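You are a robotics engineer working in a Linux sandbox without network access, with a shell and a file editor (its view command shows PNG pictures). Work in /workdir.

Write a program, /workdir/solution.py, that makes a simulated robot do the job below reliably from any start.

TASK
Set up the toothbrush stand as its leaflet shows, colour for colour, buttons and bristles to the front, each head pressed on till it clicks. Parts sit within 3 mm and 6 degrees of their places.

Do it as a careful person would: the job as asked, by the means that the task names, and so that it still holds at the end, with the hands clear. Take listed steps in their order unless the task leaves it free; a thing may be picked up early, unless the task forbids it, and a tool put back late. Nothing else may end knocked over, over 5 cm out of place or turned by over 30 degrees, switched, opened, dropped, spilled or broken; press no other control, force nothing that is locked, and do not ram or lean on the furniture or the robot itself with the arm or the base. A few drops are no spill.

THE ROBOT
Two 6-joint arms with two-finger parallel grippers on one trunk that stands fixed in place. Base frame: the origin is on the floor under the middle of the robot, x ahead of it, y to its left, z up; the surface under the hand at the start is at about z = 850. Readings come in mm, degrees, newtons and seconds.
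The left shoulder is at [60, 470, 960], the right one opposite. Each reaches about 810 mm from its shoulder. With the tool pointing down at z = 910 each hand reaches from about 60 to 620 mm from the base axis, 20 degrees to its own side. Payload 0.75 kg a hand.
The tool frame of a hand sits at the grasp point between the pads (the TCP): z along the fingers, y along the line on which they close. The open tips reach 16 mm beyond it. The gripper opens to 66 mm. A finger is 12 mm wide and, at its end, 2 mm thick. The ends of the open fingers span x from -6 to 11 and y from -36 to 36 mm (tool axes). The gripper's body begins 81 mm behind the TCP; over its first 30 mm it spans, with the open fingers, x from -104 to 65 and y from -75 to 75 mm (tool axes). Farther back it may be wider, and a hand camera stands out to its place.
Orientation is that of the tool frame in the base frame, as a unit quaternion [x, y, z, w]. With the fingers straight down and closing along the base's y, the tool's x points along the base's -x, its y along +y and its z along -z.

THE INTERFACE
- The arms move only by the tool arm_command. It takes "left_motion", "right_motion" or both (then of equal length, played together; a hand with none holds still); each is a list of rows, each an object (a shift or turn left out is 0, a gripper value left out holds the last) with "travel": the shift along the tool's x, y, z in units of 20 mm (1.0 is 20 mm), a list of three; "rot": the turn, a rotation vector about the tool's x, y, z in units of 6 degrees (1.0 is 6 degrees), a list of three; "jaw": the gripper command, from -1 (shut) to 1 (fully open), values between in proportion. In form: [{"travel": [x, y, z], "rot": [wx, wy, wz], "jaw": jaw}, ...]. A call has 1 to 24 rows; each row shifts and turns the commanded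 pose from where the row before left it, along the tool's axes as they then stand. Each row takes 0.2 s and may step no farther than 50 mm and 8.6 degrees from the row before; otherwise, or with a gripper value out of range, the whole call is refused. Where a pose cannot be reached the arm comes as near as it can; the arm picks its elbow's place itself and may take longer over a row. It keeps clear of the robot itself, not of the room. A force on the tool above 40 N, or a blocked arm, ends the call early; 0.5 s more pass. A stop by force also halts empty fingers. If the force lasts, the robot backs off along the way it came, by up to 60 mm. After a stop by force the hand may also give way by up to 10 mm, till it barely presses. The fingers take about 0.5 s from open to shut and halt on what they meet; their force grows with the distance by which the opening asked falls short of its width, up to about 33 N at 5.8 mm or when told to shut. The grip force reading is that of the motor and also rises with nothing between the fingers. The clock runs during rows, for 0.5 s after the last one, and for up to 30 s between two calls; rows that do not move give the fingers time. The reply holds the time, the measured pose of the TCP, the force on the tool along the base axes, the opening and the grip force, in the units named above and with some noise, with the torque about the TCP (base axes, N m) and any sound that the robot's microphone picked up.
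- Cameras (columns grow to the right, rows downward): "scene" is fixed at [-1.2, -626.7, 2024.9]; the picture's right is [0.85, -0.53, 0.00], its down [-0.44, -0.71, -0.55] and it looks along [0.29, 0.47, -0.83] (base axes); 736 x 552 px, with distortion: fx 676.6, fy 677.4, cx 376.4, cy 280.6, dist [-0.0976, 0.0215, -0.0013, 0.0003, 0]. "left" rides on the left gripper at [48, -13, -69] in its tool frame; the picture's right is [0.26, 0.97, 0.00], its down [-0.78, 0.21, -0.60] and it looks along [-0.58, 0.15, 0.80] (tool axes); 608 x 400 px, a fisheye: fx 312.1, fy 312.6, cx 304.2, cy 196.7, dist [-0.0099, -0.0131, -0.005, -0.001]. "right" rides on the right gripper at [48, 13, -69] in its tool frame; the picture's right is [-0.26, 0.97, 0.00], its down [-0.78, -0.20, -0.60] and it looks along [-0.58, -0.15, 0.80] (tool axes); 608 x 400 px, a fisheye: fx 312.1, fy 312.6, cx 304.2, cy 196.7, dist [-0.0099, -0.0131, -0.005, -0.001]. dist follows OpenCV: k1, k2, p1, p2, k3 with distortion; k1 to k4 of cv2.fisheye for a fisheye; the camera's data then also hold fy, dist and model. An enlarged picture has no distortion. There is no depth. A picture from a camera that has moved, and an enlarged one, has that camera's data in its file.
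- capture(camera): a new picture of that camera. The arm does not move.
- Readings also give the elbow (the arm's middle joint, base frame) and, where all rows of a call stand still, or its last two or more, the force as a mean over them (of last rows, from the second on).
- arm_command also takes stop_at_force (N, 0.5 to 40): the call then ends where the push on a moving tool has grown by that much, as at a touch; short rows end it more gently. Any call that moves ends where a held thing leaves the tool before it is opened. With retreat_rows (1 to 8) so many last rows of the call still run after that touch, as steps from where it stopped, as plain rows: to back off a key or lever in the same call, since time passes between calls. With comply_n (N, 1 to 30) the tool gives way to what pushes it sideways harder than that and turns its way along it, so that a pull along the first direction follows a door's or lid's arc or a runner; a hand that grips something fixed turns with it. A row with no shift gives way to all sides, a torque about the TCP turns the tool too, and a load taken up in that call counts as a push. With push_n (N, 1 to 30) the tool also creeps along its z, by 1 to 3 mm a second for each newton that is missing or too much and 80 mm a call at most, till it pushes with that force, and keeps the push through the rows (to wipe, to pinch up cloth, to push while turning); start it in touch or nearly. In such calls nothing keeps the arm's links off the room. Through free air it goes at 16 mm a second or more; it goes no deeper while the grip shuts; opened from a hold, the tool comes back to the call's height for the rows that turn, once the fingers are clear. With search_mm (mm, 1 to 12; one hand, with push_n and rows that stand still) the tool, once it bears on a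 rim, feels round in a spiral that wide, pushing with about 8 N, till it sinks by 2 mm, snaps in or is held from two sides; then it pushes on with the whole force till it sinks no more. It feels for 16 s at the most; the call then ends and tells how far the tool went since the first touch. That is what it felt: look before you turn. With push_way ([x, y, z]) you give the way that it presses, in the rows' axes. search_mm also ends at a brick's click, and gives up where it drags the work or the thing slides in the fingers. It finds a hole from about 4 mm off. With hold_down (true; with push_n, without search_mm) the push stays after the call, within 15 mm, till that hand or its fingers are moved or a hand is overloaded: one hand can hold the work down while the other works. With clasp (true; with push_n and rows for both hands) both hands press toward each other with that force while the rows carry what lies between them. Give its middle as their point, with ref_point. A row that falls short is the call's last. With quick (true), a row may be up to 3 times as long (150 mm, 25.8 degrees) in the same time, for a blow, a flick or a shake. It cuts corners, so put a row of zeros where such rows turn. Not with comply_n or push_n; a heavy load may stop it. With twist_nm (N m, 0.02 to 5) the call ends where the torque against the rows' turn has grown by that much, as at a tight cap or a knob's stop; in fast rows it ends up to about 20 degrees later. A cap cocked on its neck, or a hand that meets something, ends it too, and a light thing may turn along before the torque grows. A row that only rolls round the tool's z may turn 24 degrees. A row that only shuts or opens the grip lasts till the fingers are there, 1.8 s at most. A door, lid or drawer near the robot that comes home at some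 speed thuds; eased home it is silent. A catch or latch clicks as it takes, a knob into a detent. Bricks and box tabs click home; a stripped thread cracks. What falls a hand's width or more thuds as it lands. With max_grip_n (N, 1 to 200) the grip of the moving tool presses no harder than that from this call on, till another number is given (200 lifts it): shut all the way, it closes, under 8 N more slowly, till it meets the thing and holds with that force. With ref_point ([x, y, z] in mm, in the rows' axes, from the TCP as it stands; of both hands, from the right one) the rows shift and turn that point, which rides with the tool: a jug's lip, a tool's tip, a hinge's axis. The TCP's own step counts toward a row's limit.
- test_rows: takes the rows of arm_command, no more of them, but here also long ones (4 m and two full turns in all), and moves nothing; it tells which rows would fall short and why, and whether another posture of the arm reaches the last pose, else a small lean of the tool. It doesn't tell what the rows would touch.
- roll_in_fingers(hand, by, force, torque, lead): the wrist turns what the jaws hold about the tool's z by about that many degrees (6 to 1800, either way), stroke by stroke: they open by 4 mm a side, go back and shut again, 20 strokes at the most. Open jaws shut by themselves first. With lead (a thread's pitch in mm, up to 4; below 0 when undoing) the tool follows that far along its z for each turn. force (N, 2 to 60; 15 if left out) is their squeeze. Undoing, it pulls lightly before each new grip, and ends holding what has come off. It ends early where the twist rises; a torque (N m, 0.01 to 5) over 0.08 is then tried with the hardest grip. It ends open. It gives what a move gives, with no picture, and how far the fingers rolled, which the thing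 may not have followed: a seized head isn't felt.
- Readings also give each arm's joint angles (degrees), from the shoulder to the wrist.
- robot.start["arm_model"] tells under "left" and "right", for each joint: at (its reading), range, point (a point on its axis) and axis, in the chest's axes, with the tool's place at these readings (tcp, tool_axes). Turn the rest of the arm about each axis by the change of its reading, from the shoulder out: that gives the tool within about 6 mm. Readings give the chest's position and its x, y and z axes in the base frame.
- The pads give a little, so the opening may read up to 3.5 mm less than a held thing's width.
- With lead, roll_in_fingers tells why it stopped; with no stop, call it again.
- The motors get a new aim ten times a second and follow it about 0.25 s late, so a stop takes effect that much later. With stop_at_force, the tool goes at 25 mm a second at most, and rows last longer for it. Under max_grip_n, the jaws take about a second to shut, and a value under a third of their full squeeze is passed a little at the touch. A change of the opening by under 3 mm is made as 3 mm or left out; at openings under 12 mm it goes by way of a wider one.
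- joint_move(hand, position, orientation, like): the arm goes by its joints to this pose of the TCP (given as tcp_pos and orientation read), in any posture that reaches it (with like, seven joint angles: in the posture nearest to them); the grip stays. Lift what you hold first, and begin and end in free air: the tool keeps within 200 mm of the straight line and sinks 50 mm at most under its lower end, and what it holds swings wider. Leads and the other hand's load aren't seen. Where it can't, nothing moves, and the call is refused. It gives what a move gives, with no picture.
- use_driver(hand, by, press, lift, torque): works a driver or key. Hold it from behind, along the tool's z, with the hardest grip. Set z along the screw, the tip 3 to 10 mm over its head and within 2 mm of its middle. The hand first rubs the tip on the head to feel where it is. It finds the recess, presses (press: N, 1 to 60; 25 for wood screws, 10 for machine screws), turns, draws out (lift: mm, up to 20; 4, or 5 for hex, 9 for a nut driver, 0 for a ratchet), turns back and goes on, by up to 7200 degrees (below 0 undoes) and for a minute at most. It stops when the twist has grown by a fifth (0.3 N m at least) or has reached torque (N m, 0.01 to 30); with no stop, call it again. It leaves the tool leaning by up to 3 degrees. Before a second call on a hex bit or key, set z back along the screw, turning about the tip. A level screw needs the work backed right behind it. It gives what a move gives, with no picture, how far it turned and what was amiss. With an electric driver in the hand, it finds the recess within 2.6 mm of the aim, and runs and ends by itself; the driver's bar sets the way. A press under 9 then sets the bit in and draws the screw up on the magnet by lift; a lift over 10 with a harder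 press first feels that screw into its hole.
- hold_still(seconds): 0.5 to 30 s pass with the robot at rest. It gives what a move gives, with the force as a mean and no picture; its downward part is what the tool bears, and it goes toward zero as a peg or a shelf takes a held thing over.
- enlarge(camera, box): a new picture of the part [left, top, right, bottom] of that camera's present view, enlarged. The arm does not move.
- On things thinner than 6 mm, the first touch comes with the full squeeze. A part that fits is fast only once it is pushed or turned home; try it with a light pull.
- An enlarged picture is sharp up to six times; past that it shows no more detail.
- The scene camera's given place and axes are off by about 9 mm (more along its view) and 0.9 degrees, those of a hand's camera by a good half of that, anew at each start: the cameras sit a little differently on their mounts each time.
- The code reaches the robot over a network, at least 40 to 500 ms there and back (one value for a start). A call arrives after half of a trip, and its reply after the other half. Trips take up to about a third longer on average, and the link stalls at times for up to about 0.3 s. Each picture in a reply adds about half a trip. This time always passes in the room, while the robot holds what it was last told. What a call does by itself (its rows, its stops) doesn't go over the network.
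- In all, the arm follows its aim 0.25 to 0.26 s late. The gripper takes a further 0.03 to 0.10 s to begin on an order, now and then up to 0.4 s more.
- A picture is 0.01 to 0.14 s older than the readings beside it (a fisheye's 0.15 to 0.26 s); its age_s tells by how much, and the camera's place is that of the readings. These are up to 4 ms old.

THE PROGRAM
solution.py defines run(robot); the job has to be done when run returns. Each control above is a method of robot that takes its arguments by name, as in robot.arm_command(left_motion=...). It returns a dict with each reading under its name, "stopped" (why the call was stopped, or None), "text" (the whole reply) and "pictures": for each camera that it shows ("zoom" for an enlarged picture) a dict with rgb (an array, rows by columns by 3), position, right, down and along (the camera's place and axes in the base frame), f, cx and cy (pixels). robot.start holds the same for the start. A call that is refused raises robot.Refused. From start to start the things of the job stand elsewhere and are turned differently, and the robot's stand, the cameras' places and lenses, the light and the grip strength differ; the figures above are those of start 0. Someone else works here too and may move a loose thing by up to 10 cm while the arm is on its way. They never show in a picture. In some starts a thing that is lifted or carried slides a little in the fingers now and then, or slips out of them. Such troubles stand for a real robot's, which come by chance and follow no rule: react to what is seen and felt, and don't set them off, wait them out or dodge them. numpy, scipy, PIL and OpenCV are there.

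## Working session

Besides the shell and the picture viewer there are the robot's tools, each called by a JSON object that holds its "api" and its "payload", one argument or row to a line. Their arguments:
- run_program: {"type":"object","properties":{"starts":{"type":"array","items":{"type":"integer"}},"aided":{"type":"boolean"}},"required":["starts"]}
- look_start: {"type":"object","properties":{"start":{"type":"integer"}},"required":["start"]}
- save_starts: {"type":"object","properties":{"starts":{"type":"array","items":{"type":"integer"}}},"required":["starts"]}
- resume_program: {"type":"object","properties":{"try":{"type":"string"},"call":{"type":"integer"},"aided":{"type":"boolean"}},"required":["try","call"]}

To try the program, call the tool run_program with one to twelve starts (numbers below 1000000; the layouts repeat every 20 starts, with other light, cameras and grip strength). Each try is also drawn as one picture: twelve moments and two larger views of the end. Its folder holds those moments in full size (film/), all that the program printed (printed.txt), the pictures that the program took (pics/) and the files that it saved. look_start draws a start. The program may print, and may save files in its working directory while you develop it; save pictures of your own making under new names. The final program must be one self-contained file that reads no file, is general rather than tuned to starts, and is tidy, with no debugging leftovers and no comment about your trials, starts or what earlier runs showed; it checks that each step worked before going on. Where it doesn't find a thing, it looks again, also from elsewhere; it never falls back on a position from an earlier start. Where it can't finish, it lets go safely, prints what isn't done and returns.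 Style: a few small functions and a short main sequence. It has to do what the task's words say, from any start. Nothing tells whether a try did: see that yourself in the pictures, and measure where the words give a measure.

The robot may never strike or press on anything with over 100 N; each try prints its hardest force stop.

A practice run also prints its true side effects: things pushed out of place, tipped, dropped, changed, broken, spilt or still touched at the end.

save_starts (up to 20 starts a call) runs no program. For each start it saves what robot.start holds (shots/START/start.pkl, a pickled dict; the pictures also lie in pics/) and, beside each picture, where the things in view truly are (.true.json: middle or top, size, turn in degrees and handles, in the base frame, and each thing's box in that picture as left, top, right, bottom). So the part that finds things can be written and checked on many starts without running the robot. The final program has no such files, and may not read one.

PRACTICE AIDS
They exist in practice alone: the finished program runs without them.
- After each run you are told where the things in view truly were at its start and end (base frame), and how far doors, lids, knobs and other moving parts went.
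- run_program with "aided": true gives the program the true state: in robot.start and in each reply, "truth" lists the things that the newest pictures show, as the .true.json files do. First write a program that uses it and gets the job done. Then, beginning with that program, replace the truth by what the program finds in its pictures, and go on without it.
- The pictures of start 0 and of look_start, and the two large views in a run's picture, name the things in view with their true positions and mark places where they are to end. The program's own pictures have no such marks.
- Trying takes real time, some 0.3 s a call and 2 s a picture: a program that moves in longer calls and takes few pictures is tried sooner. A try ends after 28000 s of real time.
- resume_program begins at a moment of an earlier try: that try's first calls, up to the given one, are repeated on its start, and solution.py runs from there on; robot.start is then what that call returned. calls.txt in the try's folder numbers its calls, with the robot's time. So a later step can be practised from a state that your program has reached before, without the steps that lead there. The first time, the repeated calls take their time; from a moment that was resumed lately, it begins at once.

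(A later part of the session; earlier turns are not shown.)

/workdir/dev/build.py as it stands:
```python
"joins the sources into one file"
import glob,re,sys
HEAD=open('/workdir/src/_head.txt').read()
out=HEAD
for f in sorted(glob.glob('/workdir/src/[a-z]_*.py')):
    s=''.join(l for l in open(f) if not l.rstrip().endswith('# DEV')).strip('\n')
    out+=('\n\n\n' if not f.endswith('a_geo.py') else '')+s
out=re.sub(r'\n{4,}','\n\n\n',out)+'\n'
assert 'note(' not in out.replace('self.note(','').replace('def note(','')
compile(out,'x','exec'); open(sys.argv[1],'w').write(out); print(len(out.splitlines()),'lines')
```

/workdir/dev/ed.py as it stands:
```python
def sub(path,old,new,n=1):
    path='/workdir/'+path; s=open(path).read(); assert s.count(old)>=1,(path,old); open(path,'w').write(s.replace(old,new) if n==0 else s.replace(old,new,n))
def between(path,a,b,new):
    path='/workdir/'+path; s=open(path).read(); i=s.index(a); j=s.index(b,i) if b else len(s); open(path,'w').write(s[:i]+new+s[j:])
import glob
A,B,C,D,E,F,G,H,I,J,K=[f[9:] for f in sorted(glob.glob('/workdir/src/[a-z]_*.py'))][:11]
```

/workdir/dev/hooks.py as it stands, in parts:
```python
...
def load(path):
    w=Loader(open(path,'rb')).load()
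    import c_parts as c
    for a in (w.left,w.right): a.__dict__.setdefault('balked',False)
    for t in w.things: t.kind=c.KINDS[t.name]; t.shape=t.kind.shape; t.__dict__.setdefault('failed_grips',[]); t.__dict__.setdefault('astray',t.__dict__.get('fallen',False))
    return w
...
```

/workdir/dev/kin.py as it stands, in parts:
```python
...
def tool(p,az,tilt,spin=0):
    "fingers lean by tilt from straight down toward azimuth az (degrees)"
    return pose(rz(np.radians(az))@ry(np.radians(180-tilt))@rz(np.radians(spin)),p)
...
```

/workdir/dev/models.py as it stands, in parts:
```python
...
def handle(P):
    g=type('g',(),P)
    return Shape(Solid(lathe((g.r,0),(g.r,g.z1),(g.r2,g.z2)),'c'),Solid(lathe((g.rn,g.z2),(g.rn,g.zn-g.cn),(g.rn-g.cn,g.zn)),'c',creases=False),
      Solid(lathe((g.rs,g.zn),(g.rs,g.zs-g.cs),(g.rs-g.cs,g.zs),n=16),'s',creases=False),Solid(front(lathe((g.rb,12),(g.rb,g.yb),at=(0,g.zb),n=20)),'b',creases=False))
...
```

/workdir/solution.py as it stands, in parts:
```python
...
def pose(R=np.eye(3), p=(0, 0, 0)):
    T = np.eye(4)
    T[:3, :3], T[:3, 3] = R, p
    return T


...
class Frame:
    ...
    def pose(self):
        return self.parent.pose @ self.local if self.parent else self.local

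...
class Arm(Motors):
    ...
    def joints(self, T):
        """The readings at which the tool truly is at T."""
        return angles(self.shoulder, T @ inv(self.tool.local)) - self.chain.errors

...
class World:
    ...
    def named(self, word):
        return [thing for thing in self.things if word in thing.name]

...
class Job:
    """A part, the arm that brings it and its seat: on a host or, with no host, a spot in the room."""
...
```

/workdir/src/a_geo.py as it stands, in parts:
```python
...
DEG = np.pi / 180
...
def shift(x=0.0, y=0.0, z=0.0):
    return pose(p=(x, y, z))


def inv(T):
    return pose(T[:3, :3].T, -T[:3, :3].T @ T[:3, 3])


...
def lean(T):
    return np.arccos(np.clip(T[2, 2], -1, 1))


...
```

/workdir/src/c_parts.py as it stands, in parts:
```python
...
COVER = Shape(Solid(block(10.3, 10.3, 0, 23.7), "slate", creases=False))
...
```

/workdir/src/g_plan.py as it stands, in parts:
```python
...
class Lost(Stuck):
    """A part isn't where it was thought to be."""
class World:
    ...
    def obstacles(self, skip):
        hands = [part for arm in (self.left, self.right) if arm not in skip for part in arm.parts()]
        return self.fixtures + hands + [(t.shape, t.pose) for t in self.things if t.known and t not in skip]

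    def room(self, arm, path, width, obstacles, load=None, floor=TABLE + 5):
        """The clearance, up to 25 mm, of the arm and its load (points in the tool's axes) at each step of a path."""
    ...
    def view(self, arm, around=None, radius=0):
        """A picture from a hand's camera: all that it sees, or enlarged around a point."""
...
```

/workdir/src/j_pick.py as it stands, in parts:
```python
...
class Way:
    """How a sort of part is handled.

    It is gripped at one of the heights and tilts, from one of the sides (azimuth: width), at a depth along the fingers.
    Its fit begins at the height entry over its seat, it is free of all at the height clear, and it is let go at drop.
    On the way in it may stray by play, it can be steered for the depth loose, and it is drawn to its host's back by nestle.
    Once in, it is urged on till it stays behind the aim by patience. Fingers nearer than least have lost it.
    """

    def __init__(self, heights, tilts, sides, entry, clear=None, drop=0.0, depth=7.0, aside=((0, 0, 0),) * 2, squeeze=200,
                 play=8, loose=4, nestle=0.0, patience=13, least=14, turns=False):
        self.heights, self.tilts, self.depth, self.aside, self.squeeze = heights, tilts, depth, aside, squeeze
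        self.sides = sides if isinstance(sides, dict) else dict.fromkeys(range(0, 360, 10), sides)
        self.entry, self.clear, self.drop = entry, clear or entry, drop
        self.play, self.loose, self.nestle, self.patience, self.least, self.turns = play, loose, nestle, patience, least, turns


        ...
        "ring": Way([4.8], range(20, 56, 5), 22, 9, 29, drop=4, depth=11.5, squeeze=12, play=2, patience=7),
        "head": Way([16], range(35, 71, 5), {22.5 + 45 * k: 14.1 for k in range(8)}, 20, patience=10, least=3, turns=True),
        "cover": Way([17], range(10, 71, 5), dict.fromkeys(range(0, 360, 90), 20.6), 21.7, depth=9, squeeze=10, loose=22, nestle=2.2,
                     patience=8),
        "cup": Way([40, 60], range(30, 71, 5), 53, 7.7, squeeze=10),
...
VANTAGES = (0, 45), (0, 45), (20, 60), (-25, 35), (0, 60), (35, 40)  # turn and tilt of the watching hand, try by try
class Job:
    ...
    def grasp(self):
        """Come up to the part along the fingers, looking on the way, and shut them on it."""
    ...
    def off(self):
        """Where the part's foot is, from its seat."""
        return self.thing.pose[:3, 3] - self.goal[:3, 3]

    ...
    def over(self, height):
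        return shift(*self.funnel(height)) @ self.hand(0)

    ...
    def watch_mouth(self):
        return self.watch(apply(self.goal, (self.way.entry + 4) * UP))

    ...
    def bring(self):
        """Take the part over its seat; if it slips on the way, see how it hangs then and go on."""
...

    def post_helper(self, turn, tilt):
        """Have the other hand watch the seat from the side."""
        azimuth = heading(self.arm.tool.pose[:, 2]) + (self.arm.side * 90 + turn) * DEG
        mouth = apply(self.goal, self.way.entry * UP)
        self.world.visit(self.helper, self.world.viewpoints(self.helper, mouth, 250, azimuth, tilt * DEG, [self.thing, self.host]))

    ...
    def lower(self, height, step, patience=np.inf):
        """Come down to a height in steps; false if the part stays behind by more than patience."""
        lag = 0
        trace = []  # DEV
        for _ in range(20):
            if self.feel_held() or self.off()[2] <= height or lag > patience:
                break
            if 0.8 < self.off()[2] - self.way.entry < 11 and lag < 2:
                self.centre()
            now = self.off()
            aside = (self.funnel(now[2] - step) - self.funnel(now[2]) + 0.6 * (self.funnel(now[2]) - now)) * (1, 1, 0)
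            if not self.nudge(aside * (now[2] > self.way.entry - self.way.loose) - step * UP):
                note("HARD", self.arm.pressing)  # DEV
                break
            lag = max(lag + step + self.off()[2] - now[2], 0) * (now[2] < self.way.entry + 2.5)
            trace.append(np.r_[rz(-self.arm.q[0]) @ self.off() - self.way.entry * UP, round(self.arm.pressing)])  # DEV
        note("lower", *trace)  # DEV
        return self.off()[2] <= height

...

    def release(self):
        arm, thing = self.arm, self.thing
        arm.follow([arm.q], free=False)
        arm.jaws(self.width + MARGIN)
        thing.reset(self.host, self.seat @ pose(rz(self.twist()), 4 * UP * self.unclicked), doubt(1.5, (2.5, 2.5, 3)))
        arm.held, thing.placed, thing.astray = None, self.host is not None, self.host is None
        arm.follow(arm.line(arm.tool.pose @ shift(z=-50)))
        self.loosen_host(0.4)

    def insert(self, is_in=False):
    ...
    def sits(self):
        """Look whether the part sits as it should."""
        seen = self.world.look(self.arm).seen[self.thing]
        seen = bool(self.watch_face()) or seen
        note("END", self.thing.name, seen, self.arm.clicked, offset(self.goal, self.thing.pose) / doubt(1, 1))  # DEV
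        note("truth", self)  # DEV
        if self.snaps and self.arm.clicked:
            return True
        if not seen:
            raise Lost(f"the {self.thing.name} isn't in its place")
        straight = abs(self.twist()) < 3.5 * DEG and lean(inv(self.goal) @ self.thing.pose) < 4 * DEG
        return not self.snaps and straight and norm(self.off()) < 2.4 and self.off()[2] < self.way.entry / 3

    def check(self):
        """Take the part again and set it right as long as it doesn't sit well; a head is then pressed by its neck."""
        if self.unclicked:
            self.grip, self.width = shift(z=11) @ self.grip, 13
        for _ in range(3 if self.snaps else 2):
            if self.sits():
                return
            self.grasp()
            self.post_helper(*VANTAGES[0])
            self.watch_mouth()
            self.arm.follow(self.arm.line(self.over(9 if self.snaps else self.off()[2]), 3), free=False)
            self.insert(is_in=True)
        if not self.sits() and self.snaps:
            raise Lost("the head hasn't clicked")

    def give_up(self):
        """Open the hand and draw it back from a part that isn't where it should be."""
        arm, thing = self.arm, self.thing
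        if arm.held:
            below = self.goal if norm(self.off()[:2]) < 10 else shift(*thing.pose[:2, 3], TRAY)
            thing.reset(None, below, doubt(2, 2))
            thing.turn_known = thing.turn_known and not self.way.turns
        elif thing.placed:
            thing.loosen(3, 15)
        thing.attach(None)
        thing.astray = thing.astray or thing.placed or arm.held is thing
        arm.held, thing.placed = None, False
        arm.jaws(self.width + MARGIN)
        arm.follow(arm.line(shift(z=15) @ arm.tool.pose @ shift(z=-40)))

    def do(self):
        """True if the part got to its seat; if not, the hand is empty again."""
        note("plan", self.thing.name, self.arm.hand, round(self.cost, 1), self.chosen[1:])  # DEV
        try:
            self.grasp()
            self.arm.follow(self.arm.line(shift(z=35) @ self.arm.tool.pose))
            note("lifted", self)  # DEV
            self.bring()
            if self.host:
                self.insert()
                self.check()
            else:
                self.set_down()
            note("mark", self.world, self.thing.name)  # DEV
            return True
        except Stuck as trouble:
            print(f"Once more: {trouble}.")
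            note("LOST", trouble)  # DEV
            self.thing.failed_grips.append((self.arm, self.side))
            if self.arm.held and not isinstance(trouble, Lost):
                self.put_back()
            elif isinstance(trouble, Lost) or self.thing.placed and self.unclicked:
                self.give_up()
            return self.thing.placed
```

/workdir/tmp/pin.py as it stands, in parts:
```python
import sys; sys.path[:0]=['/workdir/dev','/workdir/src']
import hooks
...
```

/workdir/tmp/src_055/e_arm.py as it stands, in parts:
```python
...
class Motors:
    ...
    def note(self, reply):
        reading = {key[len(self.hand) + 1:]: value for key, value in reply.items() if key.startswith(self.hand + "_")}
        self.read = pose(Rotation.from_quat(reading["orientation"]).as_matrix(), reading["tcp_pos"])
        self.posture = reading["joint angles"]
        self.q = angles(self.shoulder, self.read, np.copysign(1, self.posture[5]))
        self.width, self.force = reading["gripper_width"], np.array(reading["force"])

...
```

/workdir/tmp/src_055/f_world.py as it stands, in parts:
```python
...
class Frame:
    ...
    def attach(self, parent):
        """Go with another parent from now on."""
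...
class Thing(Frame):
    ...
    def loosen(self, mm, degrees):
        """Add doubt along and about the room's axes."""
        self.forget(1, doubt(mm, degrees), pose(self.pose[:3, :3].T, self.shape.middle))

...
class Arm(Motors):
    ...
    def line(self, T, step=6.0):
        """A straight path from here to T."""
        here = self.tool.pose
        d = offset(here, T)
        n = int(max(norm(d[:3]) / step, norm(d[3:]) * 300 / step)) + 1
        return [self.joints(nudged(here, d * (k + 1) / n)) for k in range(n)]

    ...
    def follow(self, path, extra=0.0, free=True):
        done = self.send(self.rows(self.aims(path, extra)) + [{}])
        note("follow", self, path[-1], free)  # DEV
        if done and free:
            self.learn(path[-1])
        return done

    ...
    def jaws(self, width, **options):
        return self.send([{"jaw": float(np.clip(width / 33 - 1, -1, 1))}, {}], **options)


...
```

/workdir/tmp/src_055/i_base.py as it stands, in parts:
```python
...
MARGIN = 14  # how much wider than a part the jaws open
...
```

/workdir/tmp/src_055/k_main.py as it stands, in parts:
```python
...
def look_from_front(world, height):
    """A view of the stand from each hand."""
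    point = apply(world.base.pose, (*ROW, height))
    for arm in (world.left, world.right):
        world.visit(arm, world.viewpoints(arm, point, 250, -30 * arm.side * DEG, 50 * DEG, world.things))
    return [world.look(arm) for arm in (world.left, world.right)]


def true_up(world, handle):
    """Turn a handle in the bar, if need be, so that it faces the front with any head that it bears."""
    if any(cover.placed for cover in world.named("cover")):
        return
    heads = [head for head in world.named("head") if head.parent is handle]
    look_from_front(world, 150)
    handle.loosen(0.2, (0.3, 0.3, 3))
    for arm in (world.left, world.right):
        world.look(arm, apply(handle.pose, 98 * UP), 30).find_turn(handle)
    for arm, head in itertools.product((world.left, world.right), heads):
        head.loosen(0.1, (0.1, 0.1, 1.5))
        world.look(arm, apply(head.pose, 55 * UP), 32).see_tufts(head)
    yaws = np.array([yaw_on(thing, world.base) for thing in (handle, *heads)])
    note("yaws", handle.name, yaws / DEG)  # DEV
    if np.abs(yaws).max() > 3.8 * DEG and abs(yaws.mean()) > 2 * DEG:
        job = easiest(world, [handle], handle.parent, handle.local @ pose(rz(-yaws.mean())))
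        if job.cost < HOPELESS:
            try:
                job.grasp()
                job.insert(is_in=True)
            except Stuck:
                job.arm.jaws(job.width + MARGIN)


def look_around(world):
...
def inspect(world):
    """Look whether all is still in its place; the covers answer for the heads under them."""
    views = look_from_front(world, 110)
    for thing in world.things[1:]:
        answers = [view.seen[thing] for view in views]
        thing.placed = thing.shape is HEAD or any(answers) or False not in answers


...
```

```bash
cd /workdir; diff -rq src tmp/src_055 | grep -v pycache; python - <<'E'
import sys; sys.path[:0]=['/workdir/dev']
from ed import *
sub(J,'''    Once in, it is urged on till it stays behind the aim by patience. Fingers nearer than least have lost it.
''','''    Once in, it is urged on till it stays behind the aim by patience. Fingers nearer than least have lost it.
    If it doesn't sit well, it is taken again, so many times at most as mends says.
''')
sub(J,'''least=14, turns=False):''','''least=14, turns=False, mends=2):''')
sub(J,'''self.entry, self.clear, self.drop = entry, clear or entry, drop''','''self.entry, self.clear, self.drop, self.mends = entry, clear or entry, drop, mends''')
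sub(J,'''patience=10, least=3, turns=True),''','''patience=10, least=3, turns=True, mends=3),''')
sub(J,'''21.7, depth=9, squeeze=10, loose=22, nestle=2.2,
                     patience=8),''','''21.7, drop=0.6, depth=9, squeeze=10, loose=25,
                     nestle=2.2, patience=8, mends=5),''')
sub(J,'''            if 0.8 < self.off()[2] - self.way.entry < 11 and lag < 2:''','''            if 4.8 - self.way.loose < self.off()[2] - self.way.entry < 11 and lag < 2:''')
sub(J,'''    def release(self):
        arm, thing = self.arm, self.thing
        arm.follow([arm.q], free=False)
        arm.jaws(self.width + MARGIN)
''','''    def open_up(self):
        """Open the jaws. A head may cling to a finger, so they part as far as there is room, till the bar holds the brush back."""
        world, arm = self.world, self.arm
        others = world.obstacles([arm, self.thing])
        wide = [width for width in range(32, 57, 2) if self.snaps and world.room(arm, [arm.q], width, others)[0] > 4]
        note("open", wide[-1:])  # DEV
        arm.jaws(max(wide, default=self.width + MARGIN))

    def release(self):
        arm, thing = self.arm, self.thing
        arm.follow([arm.q], free=False)
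        self.open_up()
''')
sub(J,'''lean(inv(self.goal) @ self.thing.pose) < 4 * DEG''','''lean(inv(self.goal) @ self.thing.pose) < 4.3 * DEG''')
between(J,'''    def check(self):''','''    def give_up(self):''','''    def mend(self):
        """Take the part again: a cover to be set on afresh, anything else to be put right where it is."""
        self.grasp()
        if self.thing.shape is COVER:
            self.thing.loosen(1, 4)
            self.lift()
            return self.insert()
        self.post_helper(*VANTAGES[0])
        self.watch_mouth()
        self.arm.follow(self.arm.line(self.over(9 if self.snaps else self.off()[2]), 3), free=False)
        self.insert(is_in=True)

    def check(self):
        """Mend as long as the part doesn't sit well; a head is then pressed by its neck."""
        if self.unclicked:
            self.grip, self.width = shift(z=11) @ self.grip, 13
        for _ in range(self.way.mends):
            if self.sits():
                return
            self.mend()
        if not self.sits() and self.snaps:
            raise Lost("the head hasn't clicked")

''')
sub(J,'''            self.arm.follow(self.arm.line(shift(z=35) @ self.arm.tool.pose))
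            note("lifted", self)  # DEV
            self.bring()
''','''            self.lift()
''')
sub(J,'''    def post_helper(self, turn, tilt):''','''    def lift(self):
        self.arm.follow(self.arm.line(shift(z=35) @ self.arm.tool.pose))
        note("lifted", self)  # DEV
        self.bring()

    def post_helper(self, turn, tilt):''')
sub(J,'''        arm.held, thing.placed = None, False
        arm.jaws(self.width + MARGIN)
''','''        arm.held, thing.placed = None, False
        self.open_up()
''')
sub(K,'''def true_up(world, handle):''','''def missing(views, thing):
    answers = [view.seen[thing] for view in views]
    return False in answers and not any(answers)


def true_up(world, handle):''')
sub(K,'''    look_from_front(world, 150)
''','''    if missing(look_from_front(world, 150), handle):
        handle.attach(None)
        handle.placed, handle.astray = False, True
        raise Lost(f"the {handle.name} has left its place")
''')
sub(K,'''                job.grasp()
                job.insert(is_in=True)
            except Stuck:
                job.arm.jaws(job.width + MARGIN)
''','''                job.grasp()
            except Stuck:
                job.open_up()
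            else:
                job.insert(is_in=True)
''')
sub(K,'''        answers = [view.seen[thing] for view in views]
        thing.placed = thing.shape is HEAD or any(answers) or False not in answers
''','''        thing.placed = thing.shape is HEAD or not missing(views, thing)
''')
E
diff -r src tmp/src_055 -x __pycache__ | head -150; python dev/build.py tmp/try.py; python -m pyflakes tmp/try.py 2>&1 | head; awk 'length>140' tmp/try.py | head
grep -h -B12 "yaws" runs/054_start1[24]*/log.txt | grep " view " | cut -c1-260 | head -40
```

```text
diff -r -x __pycache__ src/j_pick.py tmp/src_055/j_pick.py
12d11
<     If it doesn't sit well, it is taken again, so many times at most as mends says.
16c15
<                  play=8, loose=4, nestle=0.0, patience=13, least=14, turns=False, mends=2):
---
>                  play=8, loose=4, nestle=0.0, patience=13, least=14, turns=False):
19c18
<         self.entry, self.clear, self.drop, self.mends = entry, clear or entry, drop, mends
---
>         self.entry, self.clear, self.drop = entry, clear or entry, drop
26,28c25,27
<         "head": Way([16], range(35, 71, 5), {22.5 + 45 * k: 14.1 for k in range(8)}, 20, patience=10, least=3, turns=True, mends=3),
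<         "cover": Way([17], range(10, 71, 5), dict.fromkeys(range(0, 360, 90), 20.6), 21.7, drop=0.6, depth=9, squeeze=10, loose=25,
<                      nestle=2.2, patience=8, mends=5),
---
>         "head": Way([16], range(35, 71, 5), {22.5 + 45 * k: 14.1 for k in range(8)}, 20, patience=10, least=3, turns=True),
>         "cover": Way([17], range(10, 71, 5), dict.fromkeys(range(0, 360, 90), 20.6), 21.7, depth=9, squeeze=10, loose=22, nestle=2.2,
>                      patience=8),
219,223d217
<     def lift(self):
<         self.arm.follow(self.arm.line(shift(z=35) @ self.arm.tool.pose))
<         note("lifted", self)  # DEV
<         self.bring()
< 
249c243
<             if 4.8 - self.way.loose < self.off()[2] - self.way.entry < 11 and lag < 2:
---
>             if 0.8 < self.off()[2] - self.way.entry < 11 and lag < 2:
322,329d315
<     def open_up(self):
<         """Open the jaws. A head may cling to a finger, so they part as far as there is room, till the bar holds the brush back."""
<         world, arm = self.world, self.arm
<         others = world.obstacles([arm, self.thing])
<         wide = [width for width in range(32, 57, 2) if self.snaps and world.room(arm, [arm.q], width, others)[0] > 4]
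<         note("open", wide[-1:])  # DEV
<         arm.jaws(max(wide, default=self.width + MARGIN))
< 
333c319
<         self.open_up()
---
>         arm.jaws(self.width + MARGIN)
379c365
<         straight = abs(self.twist()) < 3.5 * DEG and lean(inv(self.goal) @ self.thing.pose) < 4.3 * DEG
---
>         straight = abs(self.twist()) < 3.5 * DEG and lean(inv(self.goal) @ self.thing.pose) < 4 * DEG
382,393d367
<     def mend(self):
<         """Take the part again: a cover to be set on afresh, anything else to be put right where it is."""
<         self.grasp()
<         if self.thing.shape is COVER:
<             self.thing.loosen(1, 4)
<             self.lift()
<             return self.insert()
<         self.post_helper(*VANTAGES[0])
<         self.watch_mouth()
<         self.arm.follow(self.arm.line(self.over(9 if self.snaps else self.off()[2]), 3), free=False)
<         self.insert(is_in=True)
< 
395c369
<         """Mend as long as the part doesn't sit well; a head is then pressed by its neck."""
---
>         """Take the part again and set it right as long as it doesn't sit well; a head is then pressed by its neck."""
398c372
<         for _ in range(self.way.mends):
---
>         for _ in range(3 if self.snaps else 2):
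401c375,379
<             self.mend()
---
>             self.grasp()
>             self.post_helper(*VANTAGES[0])
>             self.watch_mouth()
>             self.arm.follow(self.arm.line(self.over(9 if self.snaps else self.off()[2]), 3), free=False)
>             self.insert(is_in=True)
417c395
<         self.open_up()
---
>         arm.jaws(self.width + MARGIN)
425c403,405
<             self.lift()
---
>             self.arm.follow(self.arm.line(shift(z=35) @ self.arm.tool.pose))
>             note("lifted", self)  # DEV
>             self.bring()
diff -r -x __pycache__ src/k_main.py tmp/src_055/k_main.py
83,87d82
< def missing(views, thing):
<     answers = [view.seen[thing] for view in views]
<     return False in answers and not any(answers)
< 
< 
93,96c88
<     if missing(look_from_front(world, 150), handle):
<         handle.attach(None)
<         handle.placed, handle.astray = False, True
<         raise Lost(f"the {handle.name} has left its place")
---
>     look_from_front(world, 150)
110,112d101
<             except Stuck:
<                 job.open_up()
<             else:
113a103,104
>             except Stuck:
>                 job.arm.jaws(job.width + MARGIN)
164c155,156
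<         thing.placed = thing.shape is HEAD or not missing(views, thing)
---
>         answers = [view.seen[thing] for view in views]
>         thing.placed = thing.shape is HEAD or any(answers) or False not in answers
2061 lines
python3.13: No module named pyflakes
[715] view 156 l bar .91/.44/s.0/z1 whitH .85/.93/s.6/z1 blacH .98/.84/s.7/z0 pinkH .89/.82/s.8/z0 cup .88/.40/s.4/z1 head .83/.78/s1.0/z1 head .83/.90/s.9/z0 cove .76/.70/s1.0/z0 blueR .97/.32/s1.0/z0 yellR .91/.55/s.9/z0 greeR .83/.64/s.9/z0
[716] view 157 r whitH .81/.93/s.6/z1 blacH .97/.84/s.6/z0 pinkH .95/.81/s.6/z0 cup .88/.84/s1.0/z1 blueR .80/.35/s.8/z1 yellR .96/.38/s.9/z1 greeR .93/.49/s.9/z0
[717] view 158 l bar .84/.50/s.0/z1 blacH .92/.80/s.4/z3 pinkH .81/.90/s.6/z2 cup .91/.66/s.4/z4 cove .99/.85/s1.0/z4 yellR .96/.52/s.9/z3 greeR .98/.63/s.9/z1
[718] view 159 r blacH .95/.47/s.1/z0 pinkH .81/.95/s.5/z2 greeR 1.00/.49/s.7/z1
[722] view 160 l bar .93/.18/s.1/z1 whitH .84/.90/s.7/z1 blacH .94/.80/s.7/z1 pinkH .92/.79/s.7/z2 cup .96/.73/s.6/z1 head .88/.74/s.8/z0 head .88/.86/s1.0/z0 cove .99/.71/s1.0/z0 blueR .95/.30/s.9/z0 yellR .99/.53/s.9/z0 greeR .80/.58/s.9/z0
[723] view 161 r whitH .87/.90/s.7/z1 blacH .98/.83/s.6/z0 pinkH .93/.81/s.6/z1 cup .90/.86/s1.0/z1 blueR .90/.34/s.9/z1 yellR .91/.33/s.9/z0 greeR .94/.38/s.9/z1
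[724] view 162 l whitH .80/.97/s.5/z1 blacH .92/.46/s.1/z1 blueR 1.00/.21/s.3/z1
[725] view 163 r base .89/.50/s.0/z0 bar .98/.50/s.0/z0 whitH .75/.95/s.6/z1 blacH .92/.87/s.2/z3 blueR 1.00/.37/s.8/z1 yellR .84/.36/s.3/z3
[728] view 164 l bar .96/.18/s.1/z0 whitH .85/.92/s.7/z2 blacH .96/.77/s.7/z1 pinkH .92/.82/s.7/z1 cup .95/.75/s.6/z0 head .86/.71/s.8/z0 head .91/.86/s1.0/z1 cove .99/.73/s1.0/z0 blueR .86/.38/s.9/z1 yellR .98/.54/s1.0/z0 greeR .80/.56/s.9/z0
[729] view 165 r whitH .83/.93/s.6/z1 blacH .99/.84/s.6/z0 pinkH .92/.76/s.6/z1 cup .88/.83/s1.0/z1 blueR .79/.29/s.8/z1 yellR .94/.36/s.9/z1 greeR .93/.39/s.9/z0
[730] view 166 l blacH .96/.91/s.5/z3 pinkH .79/.89/s.2/z2 yellR .98/.56/s.4/z1
[731] view 167 r whitH .72/.90/s.1/z0 blacH .91/.89/s.5/z2 pinkH .80/.50/s.0/z1 yellR .99/.47/s.7/z2 greeR .96/.57/s.1/z1
[1035] view 237 l bar .96/.50/s.0/z0 whitH .85/.97/s.5/z0 blacH .99/.90/s.5/z1 pinkH .95/.82/s.6/z2 cup .96/.79/s.6/z1 head .43/.96/s.6/z0 head .65/.93/s.6/z0 head .78/.92/s.8/z1 cove .99/.69/s1.0/z0 blueR .86/.37/s.7/z1 yellR .81/.59/s.7/z0 greeR .75/.65/s.7/
[1036] view 238 r whitH .84/.95/s.5/z0 blacH .93/.83/s.5/z0 pinkH .93/.88/s.4/z1 cup .90/.84/s1.0/z2 head .45/.87/s.6/z0 head .64/.96/s.3/z0 head .56/.90/s.5/z1 blueR .83/.46/s.7/z0 yellR .84/.42/s.7/z0 greeR .86/.51/s.7/z1
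[1037] view 239 l bar .00/.50/s.0/z0 blacH .94/.84/s.2/z2 pinkH .85/.96/s.6/z2 cup .91/.86/s.6/z4 head .93/.50/s.0/z0 head 1.00/.81/s.1/z1 yellR .97/.53/s.4/z2 greeR .98/.63/s.7/z1
[1038] view 240 r blacH .99/.38/s.0/z1 pinkH .83/.94/s.5/z2 greeR 1.00/.54/s.4/z2
[1039] view 241 l head .83/.87/s.6/z1
[1040] view 242 r head .53/.78/s.3/z1
[1043] view 243 l bar .92/.18/s.0/z0 whitH .85/.97/s.5/z1 blacH .94/.87/s.5/z1 pinkH .95/.80/s.6/z2 cup .93/.83/s.6/z0 head .47/.96/s.6/z0 head .64/.94/s.6/z0 head .79/.89/s.6/z1 cove .99/.68/s1.0/z0 blueR .85/.31/s.7/z0 yellR .81/.62/s.8/z0 greeR .85/.66/s.7/
[1044] view 244 r whitH .83/.96/s.5/z0 blacH .96/.85/s.5/z1 pinkH .89/.84/s.5/z0 cup .88/.88/s1.0/z1 head .51/.88/s.6/z1 head .78/.97/s.3/z0 head .57/.94/s.4/z1 blueR .83/.47/s.8/z0 yellR .83/.49/s.8/z0 greeR .83/.47/s.7/z1
[1045] view 245 l whitH .83/.97/s.5/z2 blacH .75/.50/s.1/z0 blueR 1.00/.19/s.3/z2
[1046] view 246 r base .88/.50/s.0/z1 bar .96/.50/s.0/z2 whitH .77/.97/s.6/z1 blacH .91/.90/s.2/z2 head .97/.50/s.0/z0 head .96/.50/s.1/z0 blueR .98/.41/s.6/z1 yellR .93/.40/s.4/z3
[1047] view 247 l head .60/.88/s.3/z1
[1048] view 248 r head .92/.96/s.2/z1
[1051] view 249 l bar .92/.18/s.0/z0 whitH .86/.97/s.5/z1 blacH .97/.85/s.5/z0 pinkH .94/.78/s.6/z1 cup .90/.82/s.6/z0 head .48/.95/s.6/z0 head .56/.95/s.5/z0 head .78/.89/s.6/z0 cove .99/.72/s1.0/z0 blueR .84/.42/s.7/z1 yellR .97/.63/s.8/z0 greeR .75/.67/s.7/
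[1052] view 250 r whitH .80/.95/s.5/z1 blacH .99/.86/s.5/z0 pinkH .95/.89/s.5/z0 cup .90/.85/s1.0/z1 head .52/.93/s.6/z1 head .72/.97/s.3/z0 head .53/.90/s.5/z1 blueR .78/.46/s.7/z0 yellR .88/.48/s.7/z0 greeR .86/.55/s.7/z1
[1053] view 251 l whitH .90/.50/s.0/z1 blacH .94/.91/s.5/z2 pinkH .80/.91/s.2/z2 yellR .99/.55/s.4/z1
[1054] view 252 r whitH .74/.92/s.2/z0 blacH .91/.91/s.5/z1 head 1.00/.50/s.0/z0 yellR .99/.46/s.5/z1
[1055] view 253 l head .30/.91/s.4/z2
[1056] view 254 r head .64/.83/s.4/z4
[809] view 183 l whitH .85/.71/s.4/z2 blacH .87/.65/s.6/z1 pinkH .78/.51/s.4/z1 head .82/.62/s1.0/z1 head .85/.72/s1.0/z0 blueR .91/.43/s.9/z0 yellR .99/.67/s.9/z1 greeR .80/.69/s.9/z0
[810] view 184 r whitH .78/.85/s.7/z1 blacH .88/.80/s.7/z1 pinkH .82/.75/s.6/z1 tube .90/.59/s.9/z1 cup .79/.83/s1.0/z1 head .86/.60/s.7/z1 cove .85/.67/s.7/z0 blueR .77/.42/s.9/z0 yellR .76/.38/s.9/z1 greeR .76/.35/s.9/z1
[811] view 185 l blacH .76/.64/s.4/z2 pinkH .90/.66/s.4/z2 head .85/.76/s1.0/z4 head .96/.75/s.3/z2 yellR .98/.59/s.9/z3 greeR .97/.67/s.8/z1
[812] view 186 r blacH .00/.50/s.0/z0 pinkH .70/.93/s.5/z3 greeR 1.00/.51/s.3/z3
[851] view 193 l whitH .90/.83/s.5/z1 blacH .88/.74/s.6/z1 pinkH .80/.55/s.6/z1 head .73/.51/s.7/z1 head .73/.65/s.8/z0 head .81/.64/s.9/z1 cove .99/.63/s1.0/z0 blueR .96/.44/s.9/z1 yellR .98/.44/s.9/z0 greeR .89/.45/s.9/z0
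[852] view 194 r whitH .66/.89/s.6/z1 blacH .87/.82/s.7/z1 pinkH .89/.76/s.6/z0 tube .79/.62/s.9/z1 cup .77/.86/s1.0/z1 head .85/.61/s.7/z1 cove .82/.73/s.7/z0 blueR .78/.39/s1.0/z0 yellR .86/.35/s.9/z1 greeR .74/.29/s.9/z0
[853] view 195 l whitH .81/.88/s.5/z1 blacH .89/.48/s.0/z0 blueR .99/.69/s.9/z1
[854] view 196 r base .97/.50/s.0/z1 bar .93/.29/s.0/z1 whitH .66/.94/s.6/z1 blacH .86/.71/s.1/z1 blueR .99/.43/s.8/z1 yellR .98/.22/s.3/z3
[857] view 197 l whitH .92/.83/s.5/z1 blacH .85/.73/s.6/z0 pinkH .83/.56/s.6/z0 head .78/.52/s.6/z0 head .79/.64/s.7/z0 head .88/.66/s.8/z0 cove .97/.63/s1.0/z0 blueR .98/.49/s.9/z1 yellR 1.00/.46/s.9/z0 greeR .81/.51/s.9/z0
[858] view 198 r whitH .66/.87/s.6/z1 blacH .87/.83/s.6/z1 pinkH .90/.74/s.6/z1 tube .76/.57/s.9/z1 cup .83/.85/s1.0/z1 head .87/.53/s.6/z1 cove .75/.71/s.7/z0 blueR .77/.37/s.9/z1 yellR .85/.37/s.9/z1 greeR .79/.34/s.9/z0
```

```bash
cd /workdir; python - <<'E'
import sys; sys.path[:0]=['/workdir/dev']
from ed import *
sub(J,'''        arm.held, thing.placed = None, False
        self.open_up()
''','''        arm.held, thing.placed = None, False
        arm.jaws(self.width + MARGIN)
''')
sub(K,'''                job.open_up()
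''','''                job.arm.jaws(job.width + MARGIN)
''')
E
grep -n "def settled" -A10 src/*.py; python - <<'E'
import sys,builtins; sys.path[:0]=['/workdir/dev','/workdir/src']
import hooks,k_main,glob,numpy as np
from k_main import *
# how wide could the jaws open at each head, in recorded states
for run in sorted(glob.glob('/workdir/runs/054_*'))[:4]:
    marks=[l for l in open(run+'/log.txt') if 'MARK trued' in l]
    call=int(marks[0].split(']')[0][1:]); w=hooks.load(f'{run}/st/{call}.pkl'); out=[]
    for h in w.named('head'):
        job=min((Job(w,a,h,h.parent,h.local) for a in (w.left,w.right)),key=lambda j:j.cost)
        arm=job.arm; q=arm.joints(h.pose@job.grip); others=w.obstacles([w.left,w.right,h])
        out.append((job.side,[round(w.room(arm,[q],x,others)[0]) for x in range(32,57,4)]))
    print(run[-12:],out)
E
cp dev/stub.py solution.py
```

```text
src/a_geo.py:99:def settled(T):
src/a_geo.py-100-    """The pose set quite upright, unless it lies on its side."""
src/a_geo.py-101-    return T if lies(T) else pose(rz(heading(T[:, 0])), T[:3, 3])
src/a_geo.py-102-
054_start122 [(112.5, [9, 9, 8, 6, 5, 4, 4]), (22.5, [9, 9, 10, 12, 14, 16, 18]), (112.5, [9, 9, 9, 11, 13, 15, 17])]
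054_start125 [(337.5, [9, 9, 9, 11, 13, 15, 17]), (202.5, [9, 9, 9, 11, 13, 15, 17]), (112.5, [8, 7, 6, 4, 3, 2, 1])]
054_start127 [(112.5, [8, 7, 5, 3, 3, 2, 1]), (112.5, [8, 6, 5, 4, 2, 2, 1]), (112.5, [9, 9, 9, 11, 13, 15, 17])]
054_start133 [(67.5, [7, 5, 4, 3, 2, 0, -1]), (112.5, [9, 8, 7, 5, 4, 3, 3]), (112.5, [9, 7, 7, 5, 4, 2, 2])]
```

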